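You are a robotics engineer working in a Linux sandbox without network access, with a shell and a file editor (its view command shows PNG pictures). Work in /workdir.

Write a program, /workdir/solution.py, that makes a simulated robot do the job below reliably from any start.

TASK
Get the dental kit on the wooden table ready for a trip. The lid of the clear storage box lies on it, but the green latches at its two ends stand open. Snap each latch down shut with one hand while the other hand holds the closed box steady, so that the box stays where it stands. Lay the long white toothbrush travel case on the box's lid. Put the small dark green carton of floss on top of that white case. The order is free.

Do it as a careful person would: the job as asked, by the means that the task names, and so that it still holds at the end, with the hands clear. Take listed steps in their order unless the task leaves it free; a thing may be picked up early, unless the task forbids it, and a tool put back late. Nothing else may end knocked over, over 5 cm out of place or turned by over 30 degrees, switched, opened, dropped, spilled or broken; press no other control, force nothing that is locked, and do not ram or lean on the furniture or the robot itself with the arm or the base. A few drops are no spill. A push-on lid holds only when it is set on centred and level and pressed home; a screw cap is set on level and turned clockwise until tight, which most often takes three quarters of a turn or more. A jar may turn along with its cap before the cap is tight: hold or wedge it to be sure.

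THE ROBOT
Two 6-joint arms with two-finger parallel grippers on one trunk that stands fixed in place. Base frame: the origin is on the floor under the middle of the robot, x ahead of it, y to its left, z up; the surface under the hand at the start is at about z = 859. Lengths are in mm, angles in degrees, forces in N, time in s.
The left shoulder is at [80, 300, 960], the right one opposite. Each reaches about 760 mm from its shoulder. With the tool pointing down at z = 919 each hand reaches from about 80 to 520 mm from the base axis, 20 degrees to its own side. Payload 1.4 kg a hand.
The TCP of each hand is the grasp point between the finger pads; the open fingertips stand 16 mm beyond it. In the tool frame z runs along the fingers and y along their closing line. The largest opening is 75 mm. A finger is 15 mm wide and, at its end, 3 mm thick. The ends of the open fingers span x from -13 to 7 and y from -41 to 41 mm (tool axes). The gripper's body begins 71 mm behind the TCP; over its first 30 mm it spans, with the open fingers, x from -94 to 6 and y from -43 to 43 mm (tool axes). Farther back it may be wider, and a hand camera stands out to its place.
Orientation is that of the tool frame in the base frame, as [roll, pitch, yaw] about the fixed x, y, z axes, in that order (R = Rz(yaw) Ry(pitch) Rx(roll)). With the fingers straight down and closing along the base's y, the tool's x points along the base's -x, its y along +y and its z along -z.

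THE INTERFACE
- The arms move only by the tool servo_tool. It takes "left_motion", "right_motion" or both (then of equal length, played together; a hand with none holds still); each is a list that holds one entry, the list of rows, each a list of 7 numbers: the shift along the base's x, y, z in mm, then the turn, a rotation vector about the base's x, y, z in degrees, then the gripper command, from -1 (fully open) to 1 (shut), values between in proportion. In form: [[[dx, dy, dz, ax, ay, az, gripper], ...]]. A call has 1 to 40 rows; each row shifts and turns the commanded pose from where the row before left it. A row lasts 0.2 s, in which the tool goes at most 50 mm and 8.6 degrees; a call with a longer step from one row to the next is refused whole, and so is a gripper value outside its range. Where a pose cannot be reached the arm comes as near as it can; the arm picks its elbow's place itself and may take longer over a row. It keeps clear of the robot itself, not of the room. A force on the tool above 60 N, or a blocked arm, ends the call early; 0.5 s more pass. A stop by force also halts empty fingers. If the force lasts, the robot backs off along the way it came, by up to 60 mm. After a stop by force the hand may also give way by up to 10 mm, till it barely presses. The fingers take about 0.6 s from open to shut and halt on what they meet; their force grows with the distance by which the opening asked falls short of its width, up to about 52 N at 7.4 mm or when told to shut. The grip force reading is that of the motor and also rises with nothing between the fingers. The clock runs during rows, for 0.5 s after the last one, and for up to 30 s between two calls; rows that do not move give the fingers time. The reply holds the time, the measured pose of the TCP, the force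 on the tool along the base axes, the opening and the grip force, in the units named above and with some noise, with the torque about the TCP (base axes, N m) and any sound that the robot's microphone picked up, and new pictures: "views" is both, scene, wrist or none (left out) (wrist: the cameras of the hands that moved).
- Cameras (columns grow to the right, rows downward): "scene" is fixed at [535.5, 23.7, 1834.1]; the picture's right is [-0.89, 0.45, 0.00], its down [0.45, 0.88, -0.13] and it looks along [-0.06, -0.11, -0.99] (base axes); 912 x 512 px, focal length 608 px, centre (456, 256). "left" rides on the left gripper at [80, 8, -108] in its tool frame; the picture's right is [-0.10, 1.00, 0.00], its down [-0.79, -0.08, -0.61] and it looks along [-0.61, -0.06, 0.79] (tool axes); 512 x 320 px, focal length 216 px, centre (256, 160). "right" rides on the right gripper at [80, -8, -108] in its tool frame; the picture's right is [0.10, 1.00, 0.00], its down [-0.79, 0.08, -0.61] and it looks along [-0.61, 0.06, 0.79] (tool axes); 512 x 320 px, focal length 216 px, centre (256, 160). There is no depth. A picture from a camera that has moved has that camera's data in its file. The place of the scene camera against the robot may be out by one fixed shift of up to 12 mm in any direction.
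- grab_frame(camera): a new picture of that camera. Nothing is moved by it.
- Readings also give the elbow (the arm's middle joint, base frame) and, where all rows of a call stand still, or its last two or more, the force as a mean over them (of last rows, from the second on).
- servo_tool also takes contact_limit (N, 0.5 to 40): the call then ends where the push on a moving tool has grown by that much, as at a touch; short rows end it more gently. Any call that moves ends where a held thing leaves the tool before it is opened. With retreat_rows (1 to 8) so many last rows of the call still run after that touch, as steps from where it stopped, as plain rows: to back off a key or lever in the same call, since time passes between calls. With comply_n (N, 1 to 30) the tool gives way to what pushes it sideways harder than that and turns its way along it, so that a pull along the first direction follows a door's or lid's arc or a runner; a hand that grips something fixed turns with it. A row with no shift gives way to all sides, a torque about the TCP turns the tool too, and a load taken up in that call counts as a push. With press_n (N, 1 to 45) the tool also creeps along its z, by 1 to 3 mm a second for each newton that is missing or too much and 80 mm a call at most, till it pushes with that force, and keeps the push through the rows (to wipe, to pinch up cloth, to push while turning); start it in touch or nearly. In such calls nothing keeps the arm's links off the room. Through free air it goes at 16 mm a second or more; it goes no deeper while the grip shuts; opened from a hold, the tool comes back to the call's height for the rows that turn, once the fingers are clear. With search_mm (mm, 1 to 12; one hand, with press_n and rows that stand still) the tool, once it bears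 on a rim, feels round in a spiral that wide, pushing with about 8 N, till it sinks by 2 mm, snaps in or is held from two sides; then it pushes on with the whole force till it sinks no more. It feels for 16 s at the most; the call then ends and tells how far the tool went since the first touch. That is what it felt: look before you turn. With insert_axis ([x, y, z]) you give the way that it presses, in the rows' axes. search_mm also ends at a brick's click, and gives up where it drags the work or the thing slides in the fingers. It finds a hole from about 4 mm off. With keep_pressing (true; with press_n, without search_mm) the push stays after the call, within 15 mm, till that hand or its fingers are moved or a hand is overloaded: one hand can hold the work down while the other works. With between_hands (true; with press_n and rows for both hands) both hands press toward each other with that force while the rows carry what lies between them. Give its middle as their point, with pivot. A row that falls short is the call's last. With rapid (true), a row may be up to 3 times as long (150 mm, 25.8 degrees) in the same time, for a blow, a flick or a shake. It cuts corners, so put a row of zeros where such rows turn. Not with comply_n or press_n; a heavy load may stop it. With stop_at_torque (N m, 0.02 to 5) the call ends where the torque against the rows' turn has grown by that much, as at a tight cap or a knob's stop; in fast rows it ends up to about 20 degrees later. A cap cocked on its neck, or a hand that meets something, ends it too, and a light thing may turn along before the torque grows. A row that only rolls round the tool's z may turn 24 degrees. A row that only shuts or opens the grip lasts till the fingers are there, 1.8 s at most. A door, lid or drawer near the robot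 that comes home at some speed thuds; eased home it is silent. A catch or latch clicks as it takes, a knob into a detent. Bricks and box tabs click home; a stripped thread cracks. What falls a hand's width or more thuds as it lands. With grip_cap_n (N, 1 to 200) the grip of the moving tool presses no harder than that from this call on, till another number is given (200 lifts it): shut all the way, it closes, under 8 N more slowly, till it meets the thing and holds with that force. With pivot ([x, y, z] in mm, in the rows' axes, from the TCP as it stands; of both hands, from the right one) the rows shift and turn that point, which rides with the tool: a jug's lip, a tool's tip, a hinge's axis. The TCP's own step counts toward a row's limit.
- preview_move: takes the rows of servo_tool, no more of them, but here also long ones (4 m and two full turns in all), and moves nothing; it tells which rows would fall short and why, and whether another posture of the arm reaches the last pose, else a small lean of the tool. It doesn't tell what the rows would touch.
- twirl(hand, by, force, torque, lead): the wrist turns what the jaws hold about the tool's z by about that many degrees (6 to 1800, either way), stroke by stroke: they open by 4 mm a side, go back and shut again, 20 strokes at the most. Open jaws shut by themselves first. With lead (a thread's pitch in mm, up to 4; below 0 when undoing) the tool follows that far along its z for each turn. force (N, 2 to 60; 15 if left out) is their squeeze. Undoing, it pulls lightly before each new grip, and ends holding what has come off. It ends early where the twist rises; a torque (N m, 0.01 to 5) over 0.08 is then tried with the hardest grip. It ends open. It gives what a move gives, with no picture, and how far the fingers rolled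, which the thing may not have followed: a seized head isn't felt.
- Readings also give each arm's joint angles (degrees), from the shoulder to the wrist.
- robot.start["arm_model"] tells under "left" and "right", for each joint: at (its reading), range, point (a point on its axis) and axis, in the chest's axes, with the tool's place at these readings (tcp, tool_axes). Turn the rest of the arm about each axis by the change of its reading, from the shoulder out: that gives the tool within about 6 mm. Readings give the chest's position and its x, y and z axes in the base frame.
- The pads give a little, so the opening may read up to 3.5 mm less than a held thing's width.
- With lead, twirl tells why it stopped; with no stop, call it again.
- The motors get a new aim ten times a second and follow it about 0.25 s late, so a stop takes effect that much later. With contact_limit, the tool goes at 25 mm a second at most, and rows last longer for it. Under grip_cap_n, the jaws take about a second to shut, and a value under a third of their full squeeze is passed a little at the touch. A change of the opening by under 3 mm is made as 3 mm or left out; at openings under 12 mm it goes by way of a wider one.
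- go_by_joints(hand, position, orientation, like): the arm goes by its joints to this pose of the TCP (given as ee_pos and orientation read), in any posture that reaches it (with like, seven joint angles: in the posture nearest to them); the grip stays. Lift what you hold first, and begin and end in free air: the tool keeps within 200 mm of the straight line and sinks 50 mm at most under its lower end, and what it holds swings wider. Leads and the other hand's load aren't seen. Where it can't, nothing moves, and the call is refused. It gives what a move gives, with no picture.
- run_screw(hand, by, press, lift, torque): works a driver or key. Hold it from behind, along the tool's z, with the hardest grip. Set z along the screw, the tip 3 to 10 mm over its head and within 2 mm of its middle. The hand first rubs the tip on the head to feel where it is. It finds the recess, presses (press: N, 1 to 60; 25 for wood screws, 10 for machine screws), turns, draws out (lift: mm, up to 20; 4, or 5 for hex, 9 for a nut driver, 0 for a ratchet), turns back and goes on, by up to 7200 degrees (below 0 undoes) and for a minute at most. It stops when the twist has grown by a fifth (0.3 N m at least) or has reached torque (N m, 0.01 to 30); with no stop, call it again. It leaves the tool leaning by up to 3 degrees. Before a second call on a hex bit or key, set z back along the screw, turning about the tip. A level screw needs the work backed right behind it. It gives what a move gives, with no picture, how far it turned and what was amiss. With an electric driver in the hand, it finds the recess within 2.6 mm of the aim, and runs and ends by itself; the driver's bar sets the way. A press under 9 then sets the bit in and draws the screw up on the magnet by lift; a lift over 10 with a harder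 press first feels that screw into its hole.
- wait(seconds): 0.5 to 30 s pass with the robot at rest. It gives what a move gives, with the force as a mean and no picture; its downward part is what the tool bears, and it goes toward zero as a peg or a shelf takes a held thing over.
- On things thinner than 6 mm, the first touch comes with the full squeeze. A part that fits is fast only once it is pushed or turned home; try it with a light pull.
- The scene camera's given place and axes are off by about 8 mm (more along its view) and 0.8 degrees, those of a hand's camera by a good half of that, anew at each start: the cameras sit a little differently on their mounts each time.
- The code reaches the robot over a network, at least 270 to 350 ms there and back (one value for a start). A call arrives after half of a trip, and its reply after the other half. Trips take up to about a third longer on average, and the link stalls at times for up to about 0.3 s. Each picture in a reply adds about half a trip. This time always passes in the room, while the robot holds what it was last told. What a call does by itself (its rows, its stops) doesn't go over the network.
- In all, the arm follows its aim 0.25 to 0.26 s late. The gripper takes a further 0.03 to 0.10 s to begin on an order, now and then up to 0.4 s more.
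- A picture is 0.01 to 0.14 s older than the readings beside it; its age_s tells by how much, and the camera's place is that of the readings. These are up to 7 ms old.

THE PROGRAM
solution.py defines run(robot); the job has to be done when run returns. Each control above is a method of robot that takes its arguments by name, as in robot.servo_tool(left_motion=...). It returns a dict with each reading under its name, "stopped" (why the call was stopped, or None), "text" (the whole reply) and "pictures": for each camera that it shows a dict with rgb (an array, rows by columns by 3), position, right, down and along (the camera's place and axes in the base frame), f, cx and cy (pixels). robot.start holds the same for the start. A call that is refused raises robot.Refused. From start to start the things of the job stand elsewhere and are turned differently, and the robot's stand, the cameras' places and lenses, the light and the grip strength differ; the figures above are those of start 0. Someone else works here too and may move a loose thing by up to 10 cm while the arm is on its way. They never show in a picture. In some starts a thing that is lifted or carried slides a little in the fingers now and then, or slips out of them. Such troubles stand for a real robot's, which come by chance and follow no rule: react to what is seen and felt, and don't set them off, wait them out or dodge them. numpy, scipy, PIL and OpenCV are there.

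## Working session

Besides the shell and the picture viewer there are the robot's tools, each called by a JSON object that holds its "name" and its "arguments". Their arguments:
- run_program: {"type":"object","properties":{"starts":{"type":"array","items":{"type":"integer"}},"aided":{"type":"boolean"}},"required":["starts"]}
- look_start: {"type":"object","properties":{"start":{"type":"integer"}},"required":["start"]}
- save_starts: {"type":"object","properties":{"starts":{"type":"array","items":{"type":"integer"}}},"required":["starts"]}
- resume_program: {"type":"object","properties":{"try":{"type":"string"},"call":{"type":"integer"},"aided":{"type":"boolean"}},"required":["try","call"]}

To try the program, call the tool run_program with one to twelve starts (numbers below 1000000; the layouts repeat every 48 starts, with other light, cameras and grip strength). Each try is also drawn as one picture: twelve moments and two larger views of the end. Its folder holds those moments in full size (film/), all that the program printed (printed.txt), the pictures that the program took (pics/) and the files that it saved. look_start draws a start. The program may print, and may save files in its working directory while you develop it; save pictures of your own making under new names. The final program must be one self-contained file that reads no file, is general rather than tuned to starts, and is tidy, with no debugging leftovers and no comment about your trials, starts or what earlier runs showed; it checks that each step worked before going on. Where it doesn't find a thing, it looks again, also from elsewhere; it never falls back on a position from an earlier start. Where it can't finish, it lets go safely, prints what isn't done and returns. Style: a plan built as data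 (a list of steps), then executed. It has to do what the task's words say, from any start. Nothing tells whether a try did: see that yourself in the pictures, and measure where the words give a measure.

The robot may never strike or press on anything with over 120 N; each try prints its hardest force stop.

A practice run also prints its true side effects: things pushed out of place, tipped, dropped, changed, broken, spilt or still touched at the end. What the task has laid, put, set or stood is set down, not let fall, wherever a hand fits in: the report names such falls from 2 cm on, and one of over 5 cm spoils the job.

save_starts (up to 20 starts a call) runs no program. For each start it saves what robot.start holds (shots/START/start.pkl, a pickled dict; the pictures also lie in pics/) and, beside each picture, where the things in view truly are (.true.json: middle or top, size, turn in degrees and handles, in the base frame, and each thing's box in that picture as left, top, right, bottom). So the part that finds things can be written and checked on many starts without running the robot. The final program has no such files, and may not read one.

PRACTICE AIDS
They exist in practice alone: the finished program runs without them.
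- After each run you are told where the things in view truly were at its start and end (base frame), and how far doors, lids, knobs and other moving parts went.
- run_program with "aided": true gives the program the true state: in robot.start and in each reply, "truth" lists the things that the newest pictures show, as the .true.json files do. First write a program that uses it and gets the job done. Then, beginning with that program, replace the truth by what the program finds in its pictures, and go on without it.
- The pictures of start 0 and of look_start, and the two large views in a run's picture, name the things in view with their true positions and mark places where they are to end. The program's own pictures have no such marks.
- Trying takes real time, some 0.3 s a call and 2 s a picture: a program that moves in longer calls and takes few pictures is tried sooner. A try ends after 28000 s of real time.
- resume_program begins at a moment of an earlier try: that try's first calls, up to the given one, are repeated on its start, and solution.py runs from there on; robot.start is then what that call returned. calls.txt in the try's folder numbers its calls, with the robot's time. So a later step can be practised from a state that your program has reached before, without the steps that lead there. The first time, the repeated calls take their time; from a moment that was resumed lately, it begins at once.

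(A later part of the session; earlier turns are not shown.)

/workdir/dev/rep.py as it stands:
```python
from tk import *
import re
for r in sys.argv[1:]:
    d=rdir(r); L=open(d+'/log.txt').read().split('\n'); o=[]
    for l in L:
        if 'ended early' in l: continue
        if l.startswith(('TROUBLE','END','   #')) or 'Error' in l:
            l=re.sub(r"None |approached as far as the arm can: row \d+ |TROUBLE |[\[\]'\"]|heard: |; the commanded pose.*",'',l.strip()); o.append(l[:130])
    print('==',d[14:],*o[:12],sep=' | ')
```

{"name": "run_program", "arguments": {"starts": [48,49,57,59,61,68,73,75,76,77,78,79], "aided": true}}

```text
start 48: the program ran to its end; ended at 288 s after 110 calls; force stops 0; side effects: none; picture: runs/022_start48/film.png
truly, at the start (base frame, mm): clear storage box middle [530.0, -64.0, 894.0], turned -166.0 degrees; clear box front latch middle [501.0, 75.0, 941.0], turned to 90.0 degrees (shut 0.0, open 90.0); clear box back latch middle [568.0, -200.0, 941.0], turned to 90.0 degrees (shut 0.0, open 90.0); toothbrush travel case middle [553.0, -347.0, 875.0], turned 84.0 degrees; clear box lid middle [530.0, -64.0, 935.0], turned -166.0 degrees; mint floss pack middle [471.0, 200.0, 868.0], turned -138.0 degrees; floss picks box middle [539.0, -103.0, 878.0], turned -166.0 degrees; toothbrush middle [562.0, -69.0, 901.0], turned -166.0 degrees; throat lozenges pack middle [620.0, 112.0, 878.0], turned 173.0 degrees; whitening strips box middle [499.0, 0.0, 878.0], turned -166.0 degrees; guest towel middle [588.0, -559.0, 859.0], its own corners [[351.0, -373.0, 860.0], [311.0, -662.0, 862.0], [808.0, -734.0, 860.0], [848.0, -445.0, 860.0]], 100% lying open; battery tester button middle [753.0, -289.0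, 879.0], slid to -0.0 (shut 0.0, open 2.0); cotton scarf middle [708.0, 484.0, 859.0], its own corners [[485.0, 765.0, 860.0], [434.0, 271.0, 861.0], [929.0, 207.0, 860.0], [980.0, 701.0, 860.0]], 100% lying open; battery tester middle [771.0, -279.0, 870.0], turned -105.0 degrees; rechargeable battery middle [763.0, -125.0, 870.0], turned -93.0 degrees; rechargeable battery middle [767.0, -94.0, 870.0], turned -97.0 degrees
truly, at the end (base frame, mm): clear storage box middle [530.0, -65.0, 894.0], turned -167.0 degrees; clear box front latch middle [503.0, 66.0, 922.0], turned to -0.0 degrees (shut 0.0, open 90.0); clear box back latch middle [565.0, -193.0, 922.0], turned to -0.0 degrees (shut 0.0, open 90.0); toothbrush travel case middle [524.0, -64.0, 956.0], turned 178.0 degrees; clear box lid middle [530.0, -65.0, 935.0], turned -167.0 degrees; mint floss pack middle [521.0, -59.0, 981.0], turned -108.0 degrees; guest towel middle [588.0, -559.0, 859.0], its own corners [[351.0, -373.0, 860.0], [311.0, -662.0, 862.0], [808.0, -734.0, 860.0], [848.0, -445.0, 860.0]], 100% lying open; floss picks box middle [539.0, -104.0, 878.0], turned -167.0 degrees
truly, parts that move: clear box front latch turns from 0 (shut) to 90 (open) degrees: 90 at the start, -0 to 90 on the way, -0 at the end; clear box back latch turns from 0 (shut) to 90 (open) degrees: 90 at the start, -0 to 90 on the way, -0 at the end; battery tester button slides from 0 (shut) to 2 (open) mm: -0 at the start, -0 to -0 on the way, -0 at the end

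start 49: the program ran to its end; ended at 246 s after 96 calls; force stops 0; side effects: none; picture: runs/022_start49/film.png
truly, at the start (base frame, mm): clear storage box middle [603.0, 62.0, 893.0], turned -175.0 degrees; clear box front latch middle [596.0, 203.0, 940.0], turned to 90.0 degrees (shut 0.0, open 90.0); clear box back latch middle [621.0, -79.0, 940.0], turned to 90.0 degrees (shut 0.0, open 90.0); toothbrush travel case middle [713.0, -183.0, 874.0], turned -14.0 degrees; clear box lid middle [603.0, 62.0, 934.0], turned -175.0 degrees; mint floss pack middle [448.0, 179.0, 867.0], turned -176.0 degrees; whitening strips box middle [582.0, 130.0, 877.0], turned -175.0 degrees; throat lozenges pack middle [654.0, 277.0, 879.0], turned -175.0 degrees; guest towel middle [699.0, -460.0, 859.0], its own corners [[429.0, -327.0, 859.0], [450.0, -618.0, 861.0], [951.0, -587.0, 859.0], [930.0, -296.0, 860.0]], 100% lying open; toothbrush middle [634.0, 53.0, 901.0], turned -175.0 degrees; floss picks box middle [607.0, 22.0, 877.0], turned -175.0 degrees; cotton scarf middle [604.0, 585.0, 858.0], its own corners [[328.0, 815.0, 859.0], [379.0, 321.0, 860.0], [877.0, 359.0, 859.0], [826.0, 853.0, 859.0]], 100% lying open; rechargeable battery middle [769.0, 155.0, 869.0], turned -89.0 degrees; rechargeable battery middle [771.0, 124.0, 869.0], turned -85.0 degrees; battery tester button middle [806.0, -162.0, 878.0], slid to -0.0 (shut 0.0, open 2.0); rechargeable battery middle [774.0, 93.0, 869.0], turned -81.0 degrees
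truly, at the end (base frame, mm): clear storage box middle [604.0, 62.0, 893.0], turned -175.0 degrees; clear box front latch middle [597.0, 195.0, 921.0], turned to -0.0 degrees (shut 0.0, open 90.0); clear box back latch middle [620.0, -70.0, 921.0], turned to -0.0 degrees (shut 0.0, open 90.0); toothbrush travel case middle [590.0, 78.0, 955.0], turned -4.0 degrees; clear box lid middle [604.0, 62.0, 934.0], turned -175.0 degrees; mint floss pack middle [588.0, 78.0, 981.0], turned -102.0 degrees; cotton scarf middle [604.0, 585.0, 858.0], its own corners [[328.0, 815.0, 859.0], [379.0, 321.0, 860.0], [877.0, 359.0, 859.0], [826.0, 853.0, 859.0]], 100% lying open; throat lozenges pack middle [654.0, 277.0, 879.0], turned -175.0 degrees
truly, parts that move: clear box front latch turns from 0 (shut) to 90 (open) degrees: 90 at the start, -0 to 90 on the way, -0 at the end; clear box back latch turns from 0 (shut) to 90 (open) degrees: 90 at the start, -0 to 90 on the way, -0 at the end; battery tester button slides from 0 (shut) to 2 (open) mm: -0 at the start, -0 to -0 on the way, -0 at the end

start 57: the program ran to its end; ended at 740 s after 277 calls; force stops 0; side effects: green pack tipped; picture: runs/022_start57/film.png
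truly, at the start (base frame, mm): clear storage box middle [516.0, 36.0, 892.0], turned -123.0 degrees; clear box front latch middle [400.0, 117.0, 939.0], turned to 90.0 degrees (shut 0.0, open 90.0); clear box back latch middle [638.0, -36.0, 939.0], turned to 90.0 degrees (shut 0.0, open 90.0); toothbrush travel case middle [494.0, -182.0, 873.0], turned 72.0 degrees; clear box lid middle [516.0, 36.0, 932.0], turned -123.0 degrees; mint floss pack middle [579.0, 294.0, 866.0], turned 3.0 degrees; throat lozenges pack middle [564.0, 248.0, 877.0], turned 179.0 degrees; guest towel middle [593.0, -449.0, 857.0], its own corners [[340.0, -286.0, 857.0], [327.0, -577.0, 860.0], [829.0, -603.0, 857.0], [842.0, -311.0, 858.0]], 100% lying open; whitening strips box middle [449.0, 61.0, 876.0], turned -123.0 degrees; toothbrush middle [542.0, 55.0, 899.0], turned -123.0 degrees; floss picks box middle [549.0, 14.0, 876.0], turned -123.0 degrees; battery tester button middle [733.0, -165.0, 877.0], slid to -0.0 (shut 0.0, open 2.0); rechargeable battery middle [732.0, 155.0, 867.0], turned -95.0 degrees; cotton scarf middle [617.0, 600.0, 857.0], its own corners [[369.0, 860.0, 857.0], [364.0, 363.0, 859.0], [863.0, 345.0, 857.0], [868.0, 842.0, 858.0]], 100% lying open; rechargeable battery middle [731.0, 124.0, 867.0], turned -91.0 degrees; battery tester middle [750.0, -153.0, 868.0], turned -99.0 degrees
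truly, at the end (base frame, mm): clear storage box middle [519.0, 25.0, 892.0], turned -136.0 degrees; clear box front latch middle [429.0, 126.0, 921.0], turned to 10.1 degrees (shut 0.0, open 90.0); clear box back latch middle [615.0, -68.0, 920.0], turned to -0.0 degrees (shut 0.0, open 90.0); toothbrush travel case middle [509.0, 58.0, 955.0], turned 79.0 degrees; clear box lid middle [519.0, 25.0, 932.0], turned -136.0 degrees; mint floss pack middle [504.0, 61.0, 986.0], turned 13.0 degrees; throat lozenges pack middle [564.0, 248.0, 877.0], turned 179.0 degrees; guest towel middle [593.0, -449.0, 857.0], its own corners [[340.0, -286.0, 857.0], [327.0, -577.0, 860.0], [829.0, -603.0, 857.0], [842.0, -311.0, 858.0]], 100% lying open; whitening strips box middle [463.0, 64.0, 876.0], turned -137.0 degrees; cotton scarf middle [617.0, 600.0, 857.0], its own corners [[369.0, 860.0, 857.0], [364.0, 363.0, 859.0], [863.0, 345.0, 857.0], [868.0, 842.0, 858.0]], 100% lying open
truly, parts that move: clear box front latch turns from 0 (shut) to 90 (open) degrees: 90 at the start, 9.4 to 90 on the way, 10.1 at the end; clear box back latch turns from 0 (shut) to 90 (open) degrees: 90 at the start, -0 to 90 on the way, -0 at the end; battery tester button slides from 0 (shut) to 2 (open) mm: -0 at the start, -0 to -0 on the way, -0 at the end
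Not done: snap the first latch shut (the finger has slid off the latch)

start 59: the program ran to its end; ended at 255 s after 102 calls; force stops 0; side effects: none; picture: runs/022_start59/film.png
truly, at the start (base frame, mm): clear storage box middle [523.0, -49.0, 885.0], turned -100.0 degrees; clear box front latch middle [384.0, -19.0, 932.0], turned to 90.0 degrees (shut 0.0, open 90.0); clear box back latch middle [663.0, -70.0, 932.0], turned to 90.0 degrees (shut 0.0, open 90.0); toothbrush travel case middle [573.0, -217.0, 866.0], turned 101.0 degrees; clear box lid middle [523.0, -49.0, 926.0], turned -100.0 degrees; mint floss pack middle [475.0, 166.0, 860.0], turned -115.0 degrees; throat lozenges pack middle [569.0, 205.0, 870.0], turned 179.0 degrees; whitening strips box middle [451.0, -51.0, 869.0], turned -100.0 degrees; floss picks box middle [562.0, -56.0, 869.0], turned -100.0 degrees; toothbrush middle [540.0, -22.0, 893.0], turned -100.0 degrees; cotton scarf middle [656.0, 515.0, 851.0], its own corners [[404.0, 771.0, 851.0], [406.0, 275.0, 853.0], [906.0, 263.0, 851.0], [904.0, 760.0, 851.0]], 100% lying open; guest towel middle [647.0, -534.0, 851.0], its own corners [[391.0, -375.0, 851.0], [383.0, -666.0, 854.0], [884.0, -685.0, 851.0], [893.0, -394.0, 852.0]], 100% lying open; battery tester button middle [783.0, -249.0, 870.0], slid to -0.0 (shut 0.0, open 2.0); battery tester middle [800.0, -236.0, 861.0], turned -99.0 degrees; rechargeable battery middle [775.0, -84.0, 861.0], turned -87.0 degrees; rechargeable battery middle [777.0, 71.0, 861.0], turned -95.0 degrees
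truly, at the end (base frame, mm): clear storage box middle [522.0, -50.0, 885.0], turned -101.0 degrees; clear box front latch middle [392.0, -21.0, 914.0], turned to -0.0 degrees (shut 0.0, open 90.0); clear box back latch middle [654.0, -70.0, 914.0], turned to -0.0 degrees (shut 0.0, open 90.0); toothbrush travel case middle [515.0, -40.0, 948.0], turned 85.0 degrees; clear box lid middle [522.0, -50.0, 926.0], turned -101.0 degrees; mint floss pack middle [514.0, -40.0, 974.0], turned -156.0 degrees; throat lozenges pack middle [569.0, 205.0, 870.0], turned 179.0 degrees; whitening strips box middle [450.0, -52.0, 869.0], turned -101.0 degrees; guest towel middle [647.0, -534.0, 851.0], its own corners [[391.0, -375.0, 851.0], [383.0, -666.0, 854.0], [884.0, -685.0, 851.0], [893.0, -394.0, 852.0]], 100% lying open
truly, parts that move: clear box front latch turns from 0 (shut) to 90 (open) degrees: 90 at the start, 0 to 90 on the way, -0 at the end; clear box back latch turns from 0 (shut) to 90 (open) degrees: 90 at the start, -0 to 90 on the way, -0 at the end; battery tester button slides from 0 (shut) to 2 (open) mm: -0 at the start, -0 to -0 on the way, -0 at the end

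start 61: the program ran to its end; ended at 260 s after 104 calls; force stops 0; side effects: none; picture: runs/022_start61/film.png
truly, at the start (base frame, mm): clear storage box middle [501.0, -56.0, 902.0], turned 100.0 degrees; clear box front latch middle [642.0, -37.0, 949.0], turned to 90.0 degrees (shut 0.0, open 90.0); clear box back latch middle [362.0, -85.0, 949.0], turned to 90.0 degrees (shut 0.0, open 90.0); toothbrush travel case middle [535.0, -270.0, 883.0], turned -103.0 degrees; clear box lid middle [501.0, -56.0, 942.0], turned 100.0 degrees; mint floss pack middle [535.0, 159.0, 876.0], turned 104.0 degrees; throat lozenges pack middle [564.0, 209.0, 887.0], turned 174.0 degrees; toothbrush middle [494.0, -88.0, 909.0], turned 100.0 degrees; floss picks box middle [462.0, -63.0, 886.0], turned 100.0 degrees; cotton scarf middle [681.0, 509.0, 867.0], its own corners [[456.0, 789.0, 867.0], [408.0, 295.0, 869.0], [904.0, 233.0, 867.0], [952.0, 727.0, 868.0]], 100% lying open; guest towel middle [565.0, -534.0, 867.0], its own corners [[327.0, -350.0, 867.0], [289.0, -639.0, 870.0], [786.0, -708.0, 867.0], [825.0, -419.0, 868.0]], 100% lying open; whitening strips box middle [568.0, -30.0, 886.0], turned 100.0 degrees; battery tester button middle [729.0, -264.0, 887.0], slid to -0.0 (shut 0.0, open 2.0); rechargeable battery middle [756.0, 55.0, 877.0], turned -100.0 degrees; battery tester middle [747.0, -253.0, 878.0], turned -104.0 degrees
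truly, at the end (base frame, mm): clear storage box middle [501.0, -56.0, 902.0], turned 99.0 degrees; clear box front latch middle [633.0, -39.0, 930.0], turned to -0.0 degrees (shut 0.0, open 90.0); clear box back latch middle [370.0, -82.0, 930.0], turned to -0.0 degrees (shut 0.0, open 90.0); toothbrush travel case middle [495.0, -58.0, 965.0], turned -80.0 degrees; clear box lid middle [501.0, -56.0, 942.0], turned 99.0 degrees; mint floss pack middle [491.0, -57.0, 991.0], turned 28.0 degrees; guest towel middle [565.0, -534.0, 867.0], its own corners [[327.0, -350.0, 867.0], [289.0, -639.0, 870.0], [786.0, -708.0, 867.0], [825.0, -419.0, 868.0]], 100% lying open; throat lozenges pack middle [564.0, 209.0, 887.0], turned 174.0 degrees; toothbrush middle [494.0, -87.0, 909.0], turned 99.0 degrees; floss picks box middle [461.0, -62.0, 886.0], turned 99.0 degrees
truly, parts that move: clear box front latch turns from 0 (shut) to 90 (open) degrees: 90 at the start, -0 to 90 on the way, -0 at the end; clear box back latch turns from 0 (shut) to 90 (open) degrees: 90 at the start, -0 to 90 on the way, -0 at the end; battery tester button slides from 0 (shut) to 2 (open) mm: -0 at the start, -0 to -0 on the way, -0 at the end

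start 68: the program ran to its end; ended at 250 s after 100 calls; force stops 0; side effects: none; picture: runs/022_start68/film.png
truly, at the start (base frame, mm): clear storage box middle [529.0, 40.0, 892.0], turned 98.0 degrees; clear box front latch middle [670.0, 55.0, 939.0], turned to 90.0 degrees (shut 0.0, open 90.0); clear box back latch middle [390.0, 14.0, 939.0], turned to 90.0 degrees (shut 0.0, open 90.0); toothbrush travel case middle [457.0, -215.0, 873.0], turned 159.0 degrees; clear box lid middle [529.0, 40.0, 933.0], turned 98.0 degrees; mint floss pack middle [497.0, 174.0, 866.0], turned 29.0 degrees; throat lozenges pack middle [624.0, 243.0, 878.0], turned -180.0 degrees; floss picks box middle [490.0, 34.0, 876.0], turned 98.0 degrees; whitening strips box middle [596.0, 64.0, 876.0], turned 98.0 degrees; toothbrush middle [522.0, 8.0, 900.0], turned 98.0 degrees; cotton scarf middle [608.0, 553.0, 857.0], its own corners [[353.0, 807.0, 858.0], [361.0, 310.0, 859.0], [860.0, 304.0, 858.0], [853.0, 801.0, 858.0]], 100% lying open; guest towel middle [611.0, -496.0, 858.0], its own corners [[354.0, -340.0, 858.0], [348.0, -631.0, 860.0], [850.0, -644.0, 858.0], [856.0, -352.0, 859.0]], 100% lying open; rechargeable battery middle [734.0, 111.0, 868.0], turned -94.0 degrees; rechargeable battery middle [734.0, 80.0, 868.0], turned -90.0 degrees; rechargeable battery middle [734.0, 49.0, 868.0], turned -86.0 degrees; battery dish middle [734.0, 33.0, 866.0], turned -90.0 degrees
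truly, at the end (base frame, mm): clear storage box middle [529.0, 40.0, 892.0], turned 98.0 degrees; clear box front latch middle [661.0, 54.0, 920.0], turned to -0.0 degrees (shut 0.0, open 90.0); clear box back latch middle [398.0, 15.0, 920.0], turned to -0.0 degrees (shut 0.0, open 90.0); toothbrush travel case middle [530.0, 34.0, 954.0], turned 99.0 degrees; clear box lid middle [529.0, 40.0, 933.0], turned 98.0 degrees; mint floss pack middle [529.0, 33.0, 980.0], turned 26.0 degrees; guest towel middle [611.0, -496.0, 858.0], its own corners [[354.0, -340.0, 858.0], [348.0, -631.0, 860.0], [850.0, -644.0, 858.0], [856.0, -352.0, 859.0]], 100% lying open; cotton scarf middle [608.0, 553.0, 857.0], its own corners [[353.0, 807.0, 858.0], [361.0, 310.0, 859.0], [860.0, 304.0, 858.0], [853.0, 801.0, 858.0]], 100% lying open; throat lozenges pack middle [624.0, 243.0, 878.0], turned -180.0 degrees
truly, parts that move: clear box front latch turns from 0 (shut) to 90 (open) degrees: 90 at the start, -0 to 90 on the way, -0 at the end; clear box back latch turns from 0 (shut) to 90 (open) degrees: 90 at the start, -0 to 90 on the way, -0 at the end; battery tester button slides from 0 (shut) to 2 (open) mm: -0 at the start, -0 to -0 on the way, -0 at the end

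start 73: the program ran to its end; ended at 299 s after 116 calls; force stops 0; side effects: green pack broken; picture: runs/022_start73/film.png
truly, at the start (base frame, mm): clear storage box middle [596.0, -39.0, 890.0], turned -176.0 degrees; clear box front latch middle [592.0, 102.0, 937.0], turned to 90.0 degrees (shut 0.0, open 90.0); clear box back latch middle [611.0, -180.0, 937.0], turned to 90.0 degrees (shut 0.0, open 90.0); toothbrush travel case middle [551.0, -255.0, 872.0], turned -79.0 degrees; clear box lid middle [596.0, -39.0, 931.0], turned -176.0 degrees; mint floss pack middle [480.0, 143.0, 865.0], turned 75.0 degrees; throat lozenges pack middle [563.0, 172.0, 875.0], turned -179.0 degrees; guest towel middle [626.0, -483.0, 856.0], its own corners [[365.0, -333.0, 856.0], [367.0, -625.0, 859.0], [869.0, -625.0, 856.0], [867.0, -334.0, 857.0]], 100% lying open; floss picks box middle [599.0, -79.0, 874.0], turned -176.0 degrees; whitening strips box middle [577.0, 30.0, 874.0], turned -176.0 degrees; cotton scarf middle [597.0, 566.0, 856.0], its own corners [[336.0, 813.0, 856.0], [356.0, 316.0, 858.0], [855.0, 323.0, 856.0], [835.0, 819.0, 856.0]], 100% lying open; toothbrush middle [627.0, -49.0, 898.0], turned -176.0 degrees; battery tester button middle [751.0, -193.0, 875.0], slid to -0.0 (shut 0.0, open 2.0); rechargeable battery middle [734.0, 126.0, 866.0], turned -93.0 degrees; battery tester middle [768.0, -180.0, 866.0], turned -97.0 degrees; rechargeable battery middle [735.0, 95.0, 866.0], turned -89.0 degrees
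truly, at the end (base frame, mm): clear storage box middle [597.0, -39.0, 890.0], turned -176.0 degrees; clear box front latch middle [593.0, 94.0, 919.0], turned to -0.0 degrees (shut 0.0, open 90.0); clear box back latch middle [611.0, -172.0, 919.0], turned to -0.0 degrees (shut 0.0, open 90.0); toothbrush travel case middle [579.0, -28.0, 953.0], turned -19.0 degrees; clear box lid middle [597.0, -39.0, 931.0], turned -176.0 degrees; mint floss pack middle [587.0, 1.0, 979.0], turned 62.0 degrees; cotton scarf middle [597.0, 566.0, 856.0], its own corners [[336.0, 813.0, 856.0], [356.0, 316.0, 858.0], [855.0, 323.0, 856.0], [835.0, 819.0, 856.0]], 100% lying open; throat lozenges pack middle [563.0, 172.0, 875.0], turned -179.0 degrees; guest towel middle [626.0, -483.0, 856.0], its own corners [[365.0, -333.0, 856.0], [367.0, -625.0, 859.0], [869.0, -625.0, 856.0], [867.0, -334.0, 857.0]], 100% lying open
truly, parts that move: clear box front latch turns from 0 (shut) to 90 (open) degrees: 90 at the start, -0 to 90 on the way, -0 at the end; clear box back latch turns from 0 (shut) to 90 (open) degrees: 90 at the start, -0 to 90 on the way, -0 at the end; battery tester button slides from 0 (shut) to 2 (open) mm: -0 at the start, -0 to -0 on the way, -0 at the end

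start 75: the program ran to its end; ended at 726 s after 280 calls; force stops 0; side effects: kit box was pushed out of place; picture: runs/022_start75/film.png
truly, at the start (base frame, mm): clear storage box middle [489.0, -58.0, 885.0], turned 157.0 degrees; clear box front latch middle [548.0, 71.0, 932.0], turned to 90.0 degrees (shut 0.0, open 90.0); clear box back latch middle [438.0, -190.0, 932.0], turned to 90.0 degrees (shut 0.0, open 90.0); toothbrush travel case middle [527.0, -285.0, 867.0], turned 69.0 degrees; clear box lid middle [489.0, -58.0, 926.0], turned 157.0 degrees; mint floss pack middle [415.0, 193.0, 860.0], turned -168.0 degrees; throat lozenges pack middle [546.0, 184.0, 872.0], turned 177.0 degrees; floss picks box middle [473.0, -94.0, 869.0], turned 157.0 degrees; toothbrush middle [512.0, -80.0, 893.0], turned 157.0 degrees; whitening strips box middle [502.0, 13.0, 869.0], turned 157.0 degrees; cotton scarf middle [674.0, 489.0, 851.0], its own corners [[432.0, 754.0, 851.0], [415.0, 258.0, 853.0], [914.0, 228.0, 851.0], [930.0, 724.0, 851.0]], 100% lying open; guest towel middle [625.0, -560.0, 851.0], its own corners [[376.0, -391.0, 851.0], [356.0, -681.0, 854.0], [857.0, -719.0, 851.0], [876.0, -428.0, 852.0]], 100% lying open; battery tester button middle [771.0, -279.0, 870.0], slid to -0.0 (shut 0.0, open 2.0); battery tester middle [789.0, -268.0, 861.0], turned -101.0 degrees; rechargeable battery middle [770.0, -114.0, 861.0], turned -89.0 degrees; rechargeable battery middle [772.0, -83.0, 861.0], turned -93.0 degrees
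truly, at the end (base frame, mm): clear storage box middle [445.0, -109.0, 885.0], turned -159.0 degrees; clear box front latch middle [401.0, 20.0, 915.0], turned to 10.1 degrees (shut 0.0, open 90.0); clear box back latch middle [498.0, -231.0, 914.0], turned to -0.0 degrees (shut 0.0, open 90.0); toothbrush travel case middle [486.0, -166.0, 948.0], turned 18.0 degrees; clear box lid middle [445.0, -109.0, 926.0], turned -159.0 degrees; mint floss pack middle [480.0, -154.0, 975.0], turned 110.0 degrees; floss picks box middle [474.0, -160.0, 869.0], turned -159.0 degrees; throat lozenges pack middle [546.0, 184.0, 872.0], turned 177.0 degrees; toothbrush middle [484.0, -120.0, 893.0], turned -163.0 degrees; whitening strips box middle [425.0, -74.0, 869.0], turned -152.0 degrees; guest towel middle [625.0, -560.0, 851.0], its own corners [[376.0, -391.0, 851.0], [356.0, -681.0, 854.0], [857.0, -719.0, 851.0], [876.0, -428.0, 852.0]], 100% lying open
truly, parts that move: clear box front latch turns from 0 (shut) to 90 (open) degrees: 90 at the start, 9.5 to 90 on the way, 10.1 at the end; clear box back latch turns from 0 (shut) to 90 (open) degrees: 90 at the start, -0 to 90 on the way, -0 at the end; battery tester button slides from 0 (shut) to 2 (open) mm: -0 at the start, -0 to -0 on the way, -0 at the end
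Not done: snap the first latch shut (the finger has slid off the latch)

start 76: the program ran to its end; ended at 273 s after 111 calls; force stops 0; side effects: none; picture: runs/022_start76/film.png
truly, at the start (base frame, mm): clear storage box middle [538.0, 1.0, 901.0], turned 141.0 degrees; clear box front latch middle [631.0, 109.0, 948.0], turned to 90.0 degrees (shut 0.0, open 90.0); clear box back latch middle [454.0, -112.0, 948.0], turned to 90.0 degrees (shut 0.0, open 90.0); toothbrush travel case middle [470.0, -253.0, 882.0], turned 77.0 degrees; clear box lid middle [538.0, 1.0, 941.0], turned 141.0 degrees; mint floss pack middle [467.0, 225.0, 875.0], turned -67.0 degrees; throat lozenges pack middle [539.0, 245.0, 887.0], turned 177.0 degrees; whitening strips box middle [570.0, 65.0, 885.0], turned 141.0 degrees; floss picks box middle [513.0, -30.0, 885.0], turned 141.0 degrees; guest towel middle [592.0, -498.0, 866.0], its own corners [[343.0, -328.0, 866.0], [323.0, -619.0, 869.0], [823.0, -658.0, 866.0], [844.0, -367.0, 867.0]], 100% lying open; cotton scarf middle [642.0, 550.0, 866.0], its own corners [[401.0, 816.0, 866.0], [383.0, 320.0, 868.0], [882.0, 289.0, 866.0], [899.0, 785.0, 867.0]], 100% lying open; toothbrush middle [554.0, -27.0, 908.0], turned 141.0 degrees; rechargeable battery middle [746.0, 102.0, 876.0], turned -97.0 degrees; rechargeable battery middle [744.0, 71.0, 876.0], turned -93.0 degrees; rechargeable battery middle [743.0, 40.0, 876.0], turned -89.0 degrees; battery dish middle [742.0, 24.0, 875.0], turned -93.0 degrees
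truly, at the end (base frame, mm): clear storage box middle [516.0, -34.0, 901.0], turned 148.0 degrees; clear box front latch middle [591.0, 77.0, 929.0], turned to -0.0 degrees (shut 0.0, open 90.0); clear box back latch middle [450.0, -149.0, 929.0], turned to -0.0 degrees (shut 0.0, open 90.0); toothbrush travel case middle [515.0, -31.0, 963.0], turned 148.0 degrees; clear box lid middle [516.0, -34.0, 941.0], turned 148.0 degrees; mint floss pack middle [509.0, -30.0, 988.0], turned -123.0 degrees; throat lozenges pack middle [539.0, 245.0, 887.0], turned 177.0 degrees; guest towel middle [592.0, -498.0, 866.0], its own corners [[343.0, -328.0, 866.0], [323.0, -619.0, 869.0], [823.0, -658.0, 866.0], [844.0, -367.0, 867.0]], 100% lying open; floss picks box middle [497.0, -64.0, 885.0], turned 148.0 degrees; cotton scarf middle [642.0, 550.0, 866.0], its own corners [[401.0, 816.0, 866.0], [383.0, 320.0, 868.0], [882.0, 289.0, 866.0], [899.0, 785.0, 867.0]], 100% lying open
truly, parts that move: clear box front latch turns from 0 (shut) to 90 (open) degrees: 90 at the start, -0 to 90 on the way, -0 at the end; clear box back latch turns from 0 (shut) to 90 (open) degrees: 90 at the start, -0 to 90 on the way, -0 at the end; battery tester button slides from 0 (shut) to 2 (open) mm: -0 at the start, -0 to -0 on the way, -0 at the end

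start 77: the program ran to its end; ended at 258 s after 103 calls; force stops 0; side effects: none; picture: runs/022_start77/film.png
truly, at the start (base frame, mm): clear storage box middle [499.0, 37.0, 887.0], turned 155.0 degrees; clear box front latch middle [563.0, 164.0, 934.0], turned to 90.0 degrees (shut 0.0, open 90.0); clear box back latch middle [444.0, -93.0, 934.0], turned to 90.0 degrees (shut 0.0, open 90.0); toothbrush travel case middle [518.0, -208.0, 868.0], turned 123.0 degrees; clear box lid middle [499.0, 37.0, 927.0], turned 155.0 degrees; mint floss pack middle [417.0, 272.0, 861.0], turned -154.0 degrees; throat lozenges pack middle [534.0, 227.0, 873.0], turned -174.0 degrees; whitening strips box middle [515.0, 107.0, 871.0], turned 155.0 degrees; guest towel middle [655.0, -433.0, 852.0], its own corners [[382.0, -306.0, 852.0], [409.0, -596.0, 855.0], [910.0, -553.0, 852.0], [882.0, -263.0, 853.0]], 100% lying open; floss picks box middle [482.0, 1.0, 871.0], turned 155.0 degrees; toothbrush middle [521.0, 14.0, 894.0], turned 155.0 degrees; cotton scarf middle [535.0, 610.0, 852.0], its own corners [[253.0, 833.0, 852.0], [317.0, 340.0, 854.0], [814.0, 391.0, 852.0], [750.0, 883.0, 853.0]], 100% lying open; battery tester middle [770.0, -118.0, 863.0], turned -92.0 degrees; rechargeable battery middle [710.0, 184.0, 862.0], turned -88.0 degrees; rechargeable battery middle [713.0, 153.0, 862.0], turned -84.0 degrees; rechargeable battery middle [717.0, 122.0, 862.0], turned -80.0 degrees
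truly, at the end (base frame, mm): clear storage box middle [499.0, 37.0, 887.0], turned 155.0 degrees; clear box front latch middle [559.0, 156.0, 915.0], turned to -0.0 degrees (shut 0.0, open 90.0); clear box back latch middle [448.0, -86.0, 915.0], turned to -0.0 degrees (shut 0.0, open 90.0); toothbrush travel case middle [503.0, 28.0, 950.0], turned 150.0 degrees; clear box lid middle [499.0, 37.0, 927.0], turned 155.0 degrees; mint floss pack middle [501.0, 30.0, 976.0], turned -121.0 degrees; throat lozenges pack middle [534.0, 227.0, 873.0], turned -174.0 degrees; cotton scarf middle [535.0, 610.0, 852.0], its own corners [[253.0, 833.0, 852.0], [317.0, 340.0, 854.0], [814.0, 391.0, 852.0], [750.0, 883.0, 853.0]], 100% lying open; whitening strips box middle [514.0, 107.0, 871.0], turned 155.0 degrees; guest towel middle [655.0, -433.0, 852.0], its own corners [[382.0, -306.0, 852.0], [409.0, -596.0, 855.0], [910.0, -553.0, 852.0], [882.0, -263.0, 853.0]], 100% lying open
truly, parts that move: clear box front latch turns from 0 (shut) to 90 (open) degrees: 90 at the start, -0 to 90 on the way, -0 at the end; clear box back latch turns from 0 (shut) to 90 (open) degrees: 90 at the start, -0 to 90 on the way, -0 at the end; battery tester button slides from 0 (shut) to 2 (open) mm: -0 at the start, -0 to -0 on the way, -0 at the end

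start 78: the program ran to its end; ended at 244 s after 100 calls; force stops 0; side effects: none; picture: runs/022_start78/film.png
truly, at the start (base frame, mm): clear storage box middle [490.0, 71.0, 900.0], turned -129.0 degrees; clear box front latch middle [382.0, 163.0, 947.0], turned to 90.0 degrees (shut 0.0, open 90.0); clear box back latch middle [603.0, -13.0, 947.0], turned to 90.0 degrees (shut 0.0, open 90.0); toothbrush travel case middle [601.0, -187.0, 881.0], turned -117.0 degrees; clear box lid middle [490.0, 71.0, 940.0], turned -129.0 degrees; mint floss pack middle [507.0, 263.0, 874.0], turned 146.0 degrees; whitening strips box middle [426.0, 103.0, 884.0], turned -129.0 degrees; toothbrush middle [518.0, 87.0, 907.0], turned -129.0 degrees; guest towel middle [618.0, -470.0, 865.0], its own corners [[367.0, -303.0, 865.0], [350.0, -594.0, 868.0], [851.0, -628.0, 865.0], [868.0, -337.0, 866.0]], 100% lying open; floss picks box middle [521.0, 46.0, 884.0], turned -129.0 degrees; throat lozenges pack middle [698.0, 266.0, 886.0], turned 178.0 degrees; cotton scarf middle [659.0, 578.0, 865.0], its own corners [[415.0, 842.0, 865.0], [402.0, 346.0, 867.0], [901.0, 319.0, 865.0], [914.0, 815.0, 866.0]], 100% lying open; battery tester middle [779.0, -177.0, 876.0], turned -100.0 degrees; rechargeable battery middle [766.0, 131.0, 875.0], turned -96.0 degrees; rechargeable battery middle [765.0, 100.0, 875.0], turned -92.0 degrees; rechargeable battery middle [764.0, 69.0, 875.0], turned -88.0 degrees
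truly, at the end (base frame, mm): clear storage box middle [491.0, 71.0, 900.0], turned -129.0 degrees; clear box front latch middle [390.0, 158.0, 928.0], turned to -0.0 degrees (shut 0.0, open 90.0); clear box back latch middle [598.0, -9.0, 928.0], turned to -0.0 degrees (shut 0.0, open 90.0); toothbrush travel case middle [489.0, 75.0, 963.0], turned -100.0 degrees; clear box lid middle [491.0, 71.0, 940.0], turned -129.0 degrees; mint floss pack middle [477.0, 75.0, 989.0], turned 163.0 degrees; whitening strips box middle [427.0, 103.0, 884.0], turned -129.0 degrees; guest towel middle [618.0, -470.0, 865.0], its own corners [[367.0, -303.0, 865.0], [350.0, -594.0, 868.0], [851.0, -628.0, 865.0], [868.0, -337.0, 866.0]], 100% lying open; toothbrush middle [519.0, 87.0, 907.0], turned -129.0 degrees
truly, parts that move: clear box front latch turns from 0 (shut) to 90 (open) degrees: 90 at the start, -0 to 90 on the way, -0 at the end; clear box back latch turns from 0 (shut) to 90 (open) degrees: 90 at the start, -0 to 90 on the way, -0 at the end; battery tester button slides from 0 (shut) to 2 (open) mm: -0 at the start, -0 to -0 on the way, -0 at the end

start 79: the program ran to its end; ended at 249 s after 100 calls; force stops 0; side effects: none; picture: runs/022_start79/film.png
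truly, at the start (base frame, mm): clear storage box middle [496.0, 56.0, 900.0], turned -150.0 degrees; clear box front latch middle [428.0, 180.0, 947.0], turned to 90.0 degrees (shut 0.0, open 90.0); clear box back latch middle [572.0, -64.0, 947.0], turned to 90.0 degrees (shut 0.0, open 90.0); toothbrush travel case middle [466.0, -208.0, 882.0], turned -104.0 degrees; clear box lid middle [496.0, 56.0, 941.0], turned -150.0 degrees; mint floss pack middle [426.0, 284.0, 874.0], turned 91.0 degrees; throat lozenges pack middle [480.0, 281.0, 884.0], turned -176.0 degrees; whitening strips box middle [447.0, 109.0, 884.0], turned -150.0 degrees; guest towel middle [636.0, -448.0, 865.0], its own corners [[369.0, -310.0, 866.0], [384.0, -601.0, 868.0], [885.0, -580.0, 866.0], [871.0, -288.0, 866.0]], 100% lying open; toothbrush middle [528.0, 61.0, 907.0], turned -150.0 degrees; floss picks box middle [516.0, 21.0, 884.0], turned -150.0 degrees; battery tester button middle [749.0, -153.0, 885.0], slid to -0.0 (shut 0.0, open 2.0); cotton scarf middle [561.0, 598.0, 865.0], its own corners [[290.0, 834.0, 866.0], [332.0, 339.0, 867.0], [830.0, 367.0, 866.0], [789.0, 862.0, 866.0]], 100% lying open; battery tester middle [765.0, -139.0, 876.0], turned -94.0 degrees; rechargeable battery middle [718.0, 165.0, 876.0], turned -90.0 degrees; rechargeable battery middle [720.0, 135.0, 876.0], turned -86.0 degrees
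truly, at the end (base frame, mm): clear storage box middle [496.0, 56.0, 900.0], turned -150.0 degrees; clear box front latch middle [433.0, 173.0, 928.0], turned to -0.0 degrees (shut 0.0, open 90.0); clear box back latch middle [567.0, -56.0, 928.0], turned to -0.0 degrees (shut 0.0, open 90.0); toothbrush travel case middle [492.0, 56.0, 963.0], turned 0.0 degrees; clear box lid middle [496.0, 56.0, 941.0], turned -150.0 degrees; mint floss pack middle [495.0, 58.0, 989.0], turned 85.0 degrees; throat lozenges pack middle [480.0, 281.0, 884.0], turned -176.0 degrees; whitening strips box middle [447.0, 109.0, 884.0], turned -150.0 degrees; cotton scarf middle [561.0, 598.0, 865.0], its own corners [[290.0, 834.0, 866.0], [332.0, 339.0, 867.0], [830.0, 367.0, 866.0], [789.0, 862.0, 866.0]], 100% lying open; guest towel middle [636.0, -448.0, 865.0], its own corners [[369.0, -310.0, 866.0], [384.0, -601.0, 868.0], [885.0, -580.0, 866.0], [871.0, -288.0, 866.0]], 100% lying open
truly, parts that move: clear box front latch turns from 0 (shut) to 90 (open) degrees: 90 at the start, -0 to 90 on the way, -0 at the end; clear box back latch turns from 0 (shut) to 90 (open) degrees: 90 at the start, -0 to 90 on the way, -0 at the end; battery tester button slides from 0 (shut) to 2 (open) mm: -0 at the start, -0 to -0 on the way, -0 at the end
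```

```bash
cd /workdir/dev && python3 rep.py 022:48 022:49 022:57 022:59 022:61 022:68 022:73 022:75 022:76 022:77 022:78 022:79 | cut -c1-700; cat t19.py
```

```text
== | 022_start48 | #31 click | #49 click | the floss is not seen where it was #80 | END #110 cpu 50
== | 022_start49 | #30 click | #48 click | END #96 cpu 40
== | 022_start57 | the finger has slid off the latch #31 | the finger has slid off the latch #55 | the finger has slid off the latch #79 | #103 click | the finger has slid off the latch #182 | the finger has slid off the latch #208 | the finger has slid off the latch #233 | END #277 cpu 112
== | 022_start59 | #30 click | #53 click | END #102 cpu 42
== | 022_start61 | #30 click | #52 click | END #104 cpu 40
== | 022_start68 | #30 click | #50 click | END #100 cpu 40
== | 022_start73 | #30 click | #48 click | the case does not stay in one place #64 | #101 crack | END #116 cpu 53
== | 022_start75 | the finger has slid off the latch #31 | the finger has slid off the latch #57 | the finger has slid off the latch #85 | #111 click | #127 stopped in row 4 (right hand): the held thing left the tool | the finger has slid off the latch #213 | the finger has slid off the latch #240 | the finger has slid off the latch #267 | END #280 cpu 94
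== | 022_start76 | #35 click | #54 click | END #111 cpu 47
== | 022_start77 | #32 click | #50 click | END #103 cpu 39
== | 022_start78 | #30 click | #48 click | END #100 cpu 36
== | 022_start79 | #30 click | #48 click | END #100 cpu 39
"""tip corner (y,z) in the believed hinge frame through every latch attempt"""
from tk import *
import re
for run in sys.argv[1:]:
    D,MV,st=dbg(run); L=open(rdir(run)+'/log.txt').read(); 
    for m in re.finditer(r"shut_latch \('(latch .)',\) #(\d+)(?:(?!shut_latch).)*?plan latch . (\w+) \w+ (-?\d) \[([^\]]*)\](.*?)\n(?=(?:shut_latch|put|make_safe|END)[^#]*#(\d+))",L,re.S):
        l,a,h,f,pu,_,b=m.groups(); f=int(f); out=[]; W={}
        for n,kw,r in MV:
            if int(a)<n<=int(b) and h+'_motion' in kw and not kw.get('views'):
                k=max(i for i,d in enumerate(D) if d['shot'][1]['call']<=n)
                if k not in W: W[k]=recall(run,k,'after')[0]
                w=W[k]; j={x:np.delete(np.array(r[x+'_joint angles']),2) for x in HANDS}; p,R=w.tool(h,j); o,A=w.hinge(l)
                t=(p+R@(fingertip(f)-TIP_HALF*np.tanh(4*A[:,1]@R))-o)@A
                if t[2]<36 and norm(t)<70: out.append('%s%.0f,%.0f%s%s'%('P' if OTHER[h]+'_motion' in kw else '',t[1],t[2],'!CLICK' if 'click' in r['text'] else '','!STOP' if r['stopped'] else ''))
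        print(run,l[-1],h[0],f,'lean%.0f'%norm(np.array(pu.split()[:2],float)),*out)
```

```bash
cd /workdir/dev && python3 t19.py 022:57 022:75 022:76 022:77 022:78 022:79; cat tk.py; for s in 57 75 76; do sed -n '/^shut_latch/,/^make_safe/p' ../runs/022_start$s/log.txt | head -n 18 | cut -c1-170; done
```

```text
022:57 A l 0 lean51 17,26 18,30 6,14 19,-12 12,-24 P5,-21 31,-20
022:57 A l 0 lean50 15,26 15,31 17,-8 11,-25 P4,-24 31,-21
022:57 A l 0 lean50 17,27 17,28 16,-9 11,-24 P4,-21 31,-22
022:57 B r 0 lean68 15,31 16,31 18,2 11,-25 P2,-26!CLICK 21,-16
022:57 A l 0 lean46 15,29 14,29 18,-8 12,-19 P-12,10 27,-10 31,-27 30,-20
022:57 A l 0 lean43 16,26 16,30 17,-7 12,-23 P-14,11 27,-12 30,-18
022:57 A l 0 lean45 17,28 15,30 16,-10 11,-17 P-15,11 14,10 13,9 14,7
022:75 A l 0 lean36 15,29 15,29 16,-9 13,-23 P8,-24 P2,-18 30,-22
022:75 A l 0 lean49 18,26 17,28 16,-6 11,-20 P10,-20 P9,-20 P-15,9 27,-10 32,-27 32,-25
022:75 A l 0 lean50 17,27 16,29 16,-10 11,-16 P10,-17 P9,-16 P-11,9 14,8 18,7 19,6
022:75 B r 0 lean58 14,28 14,27 19,2 12,-23 P6,-30!CLICK 19,-21
022:75 A l 0 lean51 15,30 16,31 16,-7 11,-19 P10,-18 P7,-17 P-13,12 21,9 36,-34 31,-22
022:75 A l 0 lean48 16,30 16,31 16,-5 11,-20 P10,-19 P-12,10 16,10 19,8 22,7
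022:75 A l 0 lean45 16,31 16,32 17,-6 10,-19 P9,-19 P-11,9 17,10 18,7 18,7
022:76 A l 0 lean45 16,27 16,32 16,5 17,-12 12,-18 17,-8 12,-18 15,-7 11,-27 P2,-28!CLICK 22,-23 19,-22
022:76 B r 0 lean41 15,28 15,27 16,-6 8,-26 P5,-29!CLICK 20,-21
022:77 A l 0 lean33 16,28 18,33 15,27 17,29 19,-6 11,-27 P8,-27!CLICK 20,-20
022:77 B r 0 lean32 17,26 17,29 17,-7 12,-28 P7,-30!CLICK 22,-23
022:78 A l 0 lean44 16,29 17,29 20,-11 11,-23 P6,-24!CLICK 21,-21
022:78 B r 0 lean50 16,33 16,27 19,1 12,-20 P10,-19!CLICK 19,-20
022:79 A l 0 lean25 15,27 16,31 17,-6 11,-27 P8,-27!CLICK 21,-21
022:79 B r 0 lean39 18,27 18,27 17,3 12,-24 P7,-28!CLICK 21,-20
import sys,pickle,json,time,glob,os
for _f in sorted(glob.glob('/workdir/src/[a-d]_*.py')): exec(compile(open(_f).read(),_f,'exec'))
np.set_printoptions(suppress=True,precision=1,linewidth=200)
NAMES={'box':'clear storage box','case':'toothbrush travel case','floss':'mint floss pack','lozenges':'throat lozenges pack','tester':'battery tester'}
def shots_of(rep,last=None):
    r=rep if 'left_ee_pos' in rep else last
    j={h:np.delete(np.array(r[h+'_joint angles'],float),2) for h in HANDS}; o={h:r[h+'_gripper_width'] for h in HANDS}
    return {c:Shot(c,p,j,o) for c,p in rep.get('pictures',{}).items()}
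def truth(rep):
    t=rep['truth']
    if isinstance(t,dict): t=t.get('things',t)
    return {x['name']:x for x in t}
def start_truth(i):
    T={}
    for c in('left','right','scene'): T.update({x['name']:x for x in json.load(open(f'/workdir/shots/{i}/pics/000_{c}.true.json'))['things']})
    return T
def err(w,n,T,joints=None):
    t=T.get(NAMES[n])
    if t is None or n not in w.things: return None
    o,A,s=w.block(n,None,joints); c=o+A[:,2]*s[2]/2
    y=heading(A[:,0])-t['yaw']-(90 if t['size'][0]>t['size'][1] else 0)
    return np.r_[c-t['centre'],(y+90)%180-90]
def draw(w,shot,rgb,k=1):
    im=rgb.copy(); cl=w.clear_of_robot(shot); im[...,2]=np.where(cl>0,im[...,2],np.minimum(im[...,2].astype(int)+50,255))
    im=cv2.resize(im,None,fx=k,fy=k,interpolation=cv2.INTER_CUBIC if k>1 else cv2.INTER_AREA)
    for p in [n for n in w.things if n!='box']+(list(LATCH_END) if 'box' in w.things else [])+(['finger A','finger B'] if shot.camera in HANDS else []):
        px,d=w.project(w.points(p,shot),shot)
        if d.min()<10: continue
        q=(np.clip((px+.5)*k-.5,-3000,3000)*16).astype(np.int32); f=p.startswith('fi')
        cv2.polylines(im,[q if f else cv2.convexHull(q)],not f,(255,0,255),1,cv2.LINE_AA,4)
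    return im
def sheet(tiles,cols,out='/workdir/dev/z.png'):
    h=max(t.shape[0] for t in tiles); wd=max(t.shape[1] for t in tiles)
    M=np.zeros((h*((len(tiles)+cols-1)//cols),wd*cols,3),np.uint8)
    for k,t in enumerate(tiles): M[k//cols*h:k//cols*h+t.shape[0],k%cols*wd:k%cols*wd+t.shape[1]]=t
    cv2.imwrite(out,M[...,::-1])
def label(im,s):
    im=np.ascontiguousarray(im); cv2.putText(im,str(s),(4,14),0,.45,(0,0,0),3); cv2.putText(im,str(s),(4,14),0,.45,(255,255,0),1); return im
def load(i):
    s=pickle.load(open(f'/workdir/shots/{i}/start.pkl','rb')); sh=shots_of(s)
    return s,sh,World({h:Arm(h,s) for h in HANDS},sh)
import functools,copy
def rdir(r): return r if os.path.isdir(r) else sorted(glob.glob('/workdir/runs/'+(r.replace(':','_start') if ':' in r else '*_start'+r)))[-1]
@functools.lru_cache(4)
def dbg(r): return pickle.load(open(rdir(r)+'/dbg.pkl','rb'))
def recall(r,k,when='before'):
    D,MV,st=dbg(r); d=D[k]; c,meta,j,o=d['shot']
    mp=dict(zip([0]+[n for n,kw,_ in MV if kw.get('views')],sorted({int(os.path.basename(f).split('_')[0]) for f in glob.glob(rdir(r)+'/pics/*.png')})))
    rgb=np.ascontiguousarray(cv2.imread('%s/pics/%03d_%s.png'%(rdir(r),mp[meta['call']],c))[...,::-1]); sh=Shot(c,dict(meta,rgb=rgb),j,o)
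    w=World({h:Arm(h,st) for h in HANDS},{h:sh for h in HANDS}); w.mounts=d['mounts']; m,P,th=copy.deepcopy(d[when]); k_=len(w.mean)-len(m); w.mean,w.covariance=np.pad(m,(0,k_)),np.pad(P,(0,k_)); w.things={k:Thing(**v) for k,v in th.items()}
    return w,sh,rgb,d
def dots(w,sh,im,names,k):
    for n in names:
        if n not in w.things: continue
        for p in (LATCH_END if n=='box' else [n]):
            _,pl,nm=w.outline(p,sh,w.mean); fo,va,iv=w.edges(pl,nm,4,n,sh,w.clear_view(p,sh))
            for a,b,v,i in zip(pl,fo,va,iv):
                if i: cv2.circle(im,tuple(((b if v else a)*k+k/2).astype(int).tolist()),2,(0,80,255) if v else (255,0,0),-1)
    return im
shut_latch ('latch A',) #15 cpu 6
   plan latch A left right 0 [-37.5 -34.   87.2   0.6] [  50.5   -3.1   -9.6  -10.9 -129.2]
   12 observe #19 left [['box']] [-2.   0.  -1.7] bo 99/94/1 bo 98/94/0 lo 85/77/0 fl 100/55/0 
   13 observe #21 right [] [0.1 0.2 1.9] lo 97/90/0 
   go left #22 err [-0.5  0.5 -4.2] F [1.3 1.2 1.6]
   14 observe #23 left [] [-0.4  0.2 -0.4] bo 100/96/0 lo 78/73/0 
   go right #24 err [-0.4  2.   1.6] F [2.7 0.2 0.3]
   go left #27 err [-1.3  0.8 -0.3] F [ 0.3  0.6 -2.3]
   go left #28 err [ 8.6 -5.3 19.5] F [0.1 0.2 4.9]
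   go left #30 err [-5.5  1.2 -8.7] F [-3.7  1.3 -1.2]
TROUBLE the finger has slid off the latch #31
   go left #32 err [-0.4  0.4  0.3] F [ 3.2 -1.5 -0.3]
   go left #33 err [-0.6 -0.9 -0.3] F [ 0.9  0.  -2.1]
   go right #34 err [-0.2  0.6 -2.2] F [-6.6 -1.6 -2. ]
make_safe () #34 cpu 14
shut_latch ('latch A',) #39 cpu 14
search ('box',) #39 cpu 14
   15 observe #40 scene [{'floss', 'case', 'tester', 'lozenges', 'box'}]  bo!2/0/0 bo 98/86/3 lo 95/85/0 lo 95/84/0 fl 68/77/0 fl 77/77/0 ca 100/95/0 ca 100/95/0 te 91/71
shut_latch ('latch A',) #15 cpu 6
   plan latch A left right 0 [-35.5  -3.7  95.5  -0.2] [  18.3  -10.1   -2.5   -0.2 -175.6]
   12 observe #19 left [['box']] [-0.6  0.9  6.2] bo 98/92/1 bo 100/93/1 fl 98/78/3 
   13 observe #21 right [] [ 1.4  2.6 -7.5] bo 98/95/8 lo 100/78/0 fl 100/63/4 ca 100/77/1 te 100/78/1 
   go left #22 err [-1.6 -0.1 -1.3] F [8.  0.3 2.4]
   14 observe #23 left [] [-0.1  1.5  1.7] bo 92/93/1 fl 100/78/1 
   go right #24 err [ 1.2 -1.9 -0.3] F [-0.5  1.   0.2]
   go left #27 err [-2.1 -0.1 -0.9] F [-2.7  0.8 -1.1]
   go left #28 err [ 0.1 -0.5 -2.9] F [3.8 0.3 1.4]
   go left #29 err [ 3.   5.2 -3.5] F [7.2 0.5 0.1]
TROUBLE the finger has slid off the latch #31
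   go left #32 err [-0.3 -0.6 -2.3] F [-12.6   0.2  -1.1]
   go left #33 err [ 1.9  1.3 -1.5] F [-8.9 -0.5 -2.1]
   go right #34 err [-1.1 -0.5 -1.1] F [-5.7 -1.4 -2.2]
make_safe () #34 cpu 14
shut_latch ('latch A',) #39 cpu 14
search ('box',) #39 cpu 14
   15 observe #40 scene [{'floss', 'case', 'lozenges', 'box', 'tester'}]  bo!0/0/0 bo!2/0/1 lo 93/80/0 lo 82/81/0 fl!39/71/1 fl 98/83/0 ca!6/35/0 ca 71/77/3 te 91/74/0 te
shut_latch ('latch A',) #15 cpu 7
   plan latch A left right 0 [-40.8 -19.9  84.5  -2.8] [  10.5  -25.   -75.7   -3.2 -172.5]
   12 observe #19 left [['box']] [-0.7 -1.2  1. ] bo 93/94/0 bo 96/94/0 lo 78/70/0 fl 68/81/6 fl!38/79/0 fl 68/81/6 fl 68/81/6 fl 68/81/6 
   13 observe #21 right [] [ 1.3  9.5 -6.3] bo 91/97/4 ca 100/89/6 te 70/63/1 te 70/63/1 te 67/63/1 te 70/63/1 te 70/63/1 
   go left #22 err [-1.1  0.3 -3. ] F [9.4 0.3 1.4]
   14 observe #23 left [] [ 0.3  0.4 -1.2] bo 96/94/0 
   go right #24 err [2.5 0.3 4.3] F [0.3 0.8 2.2]
   go left #27 err [-0.9  0.6  2.2] F [-2.3 -0.4 -2.3]
   go left #28 err [ 1.3 -1.5 10.9] F [ 5.1 -0.7  1.1]
   go left #30 err [ 2.7  5.1 -2.7] F [ 2.6  2.  -0.8]
   go left #31 err [-0.5  0.9 -2. ] F [-11.3   0.   -0.7]
   go left #32 err [ 2.9  4.7 -0.5] F [ 7.6  1.7 -0.3]
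   go left #33 err [-1.7 -0.2 -0.5] F [-7.2  0.4 -0.2]
   go left #34 err [ 1.7  4.3 -6.7] F [ 8.1  1.1 -1.2]
   #35 None ['heard: click']
   go left #37 err [-1.3 -0.6 -2.6] F [ 6.6  0.1 -0.5]
   go left #38 err [-0.4  0.3 -2.7] F [7.3 0.5 1. ]
   go right #39 err [ 0.7  0.1 -0.4] F [-4.3 -2.1 -1.8]
```

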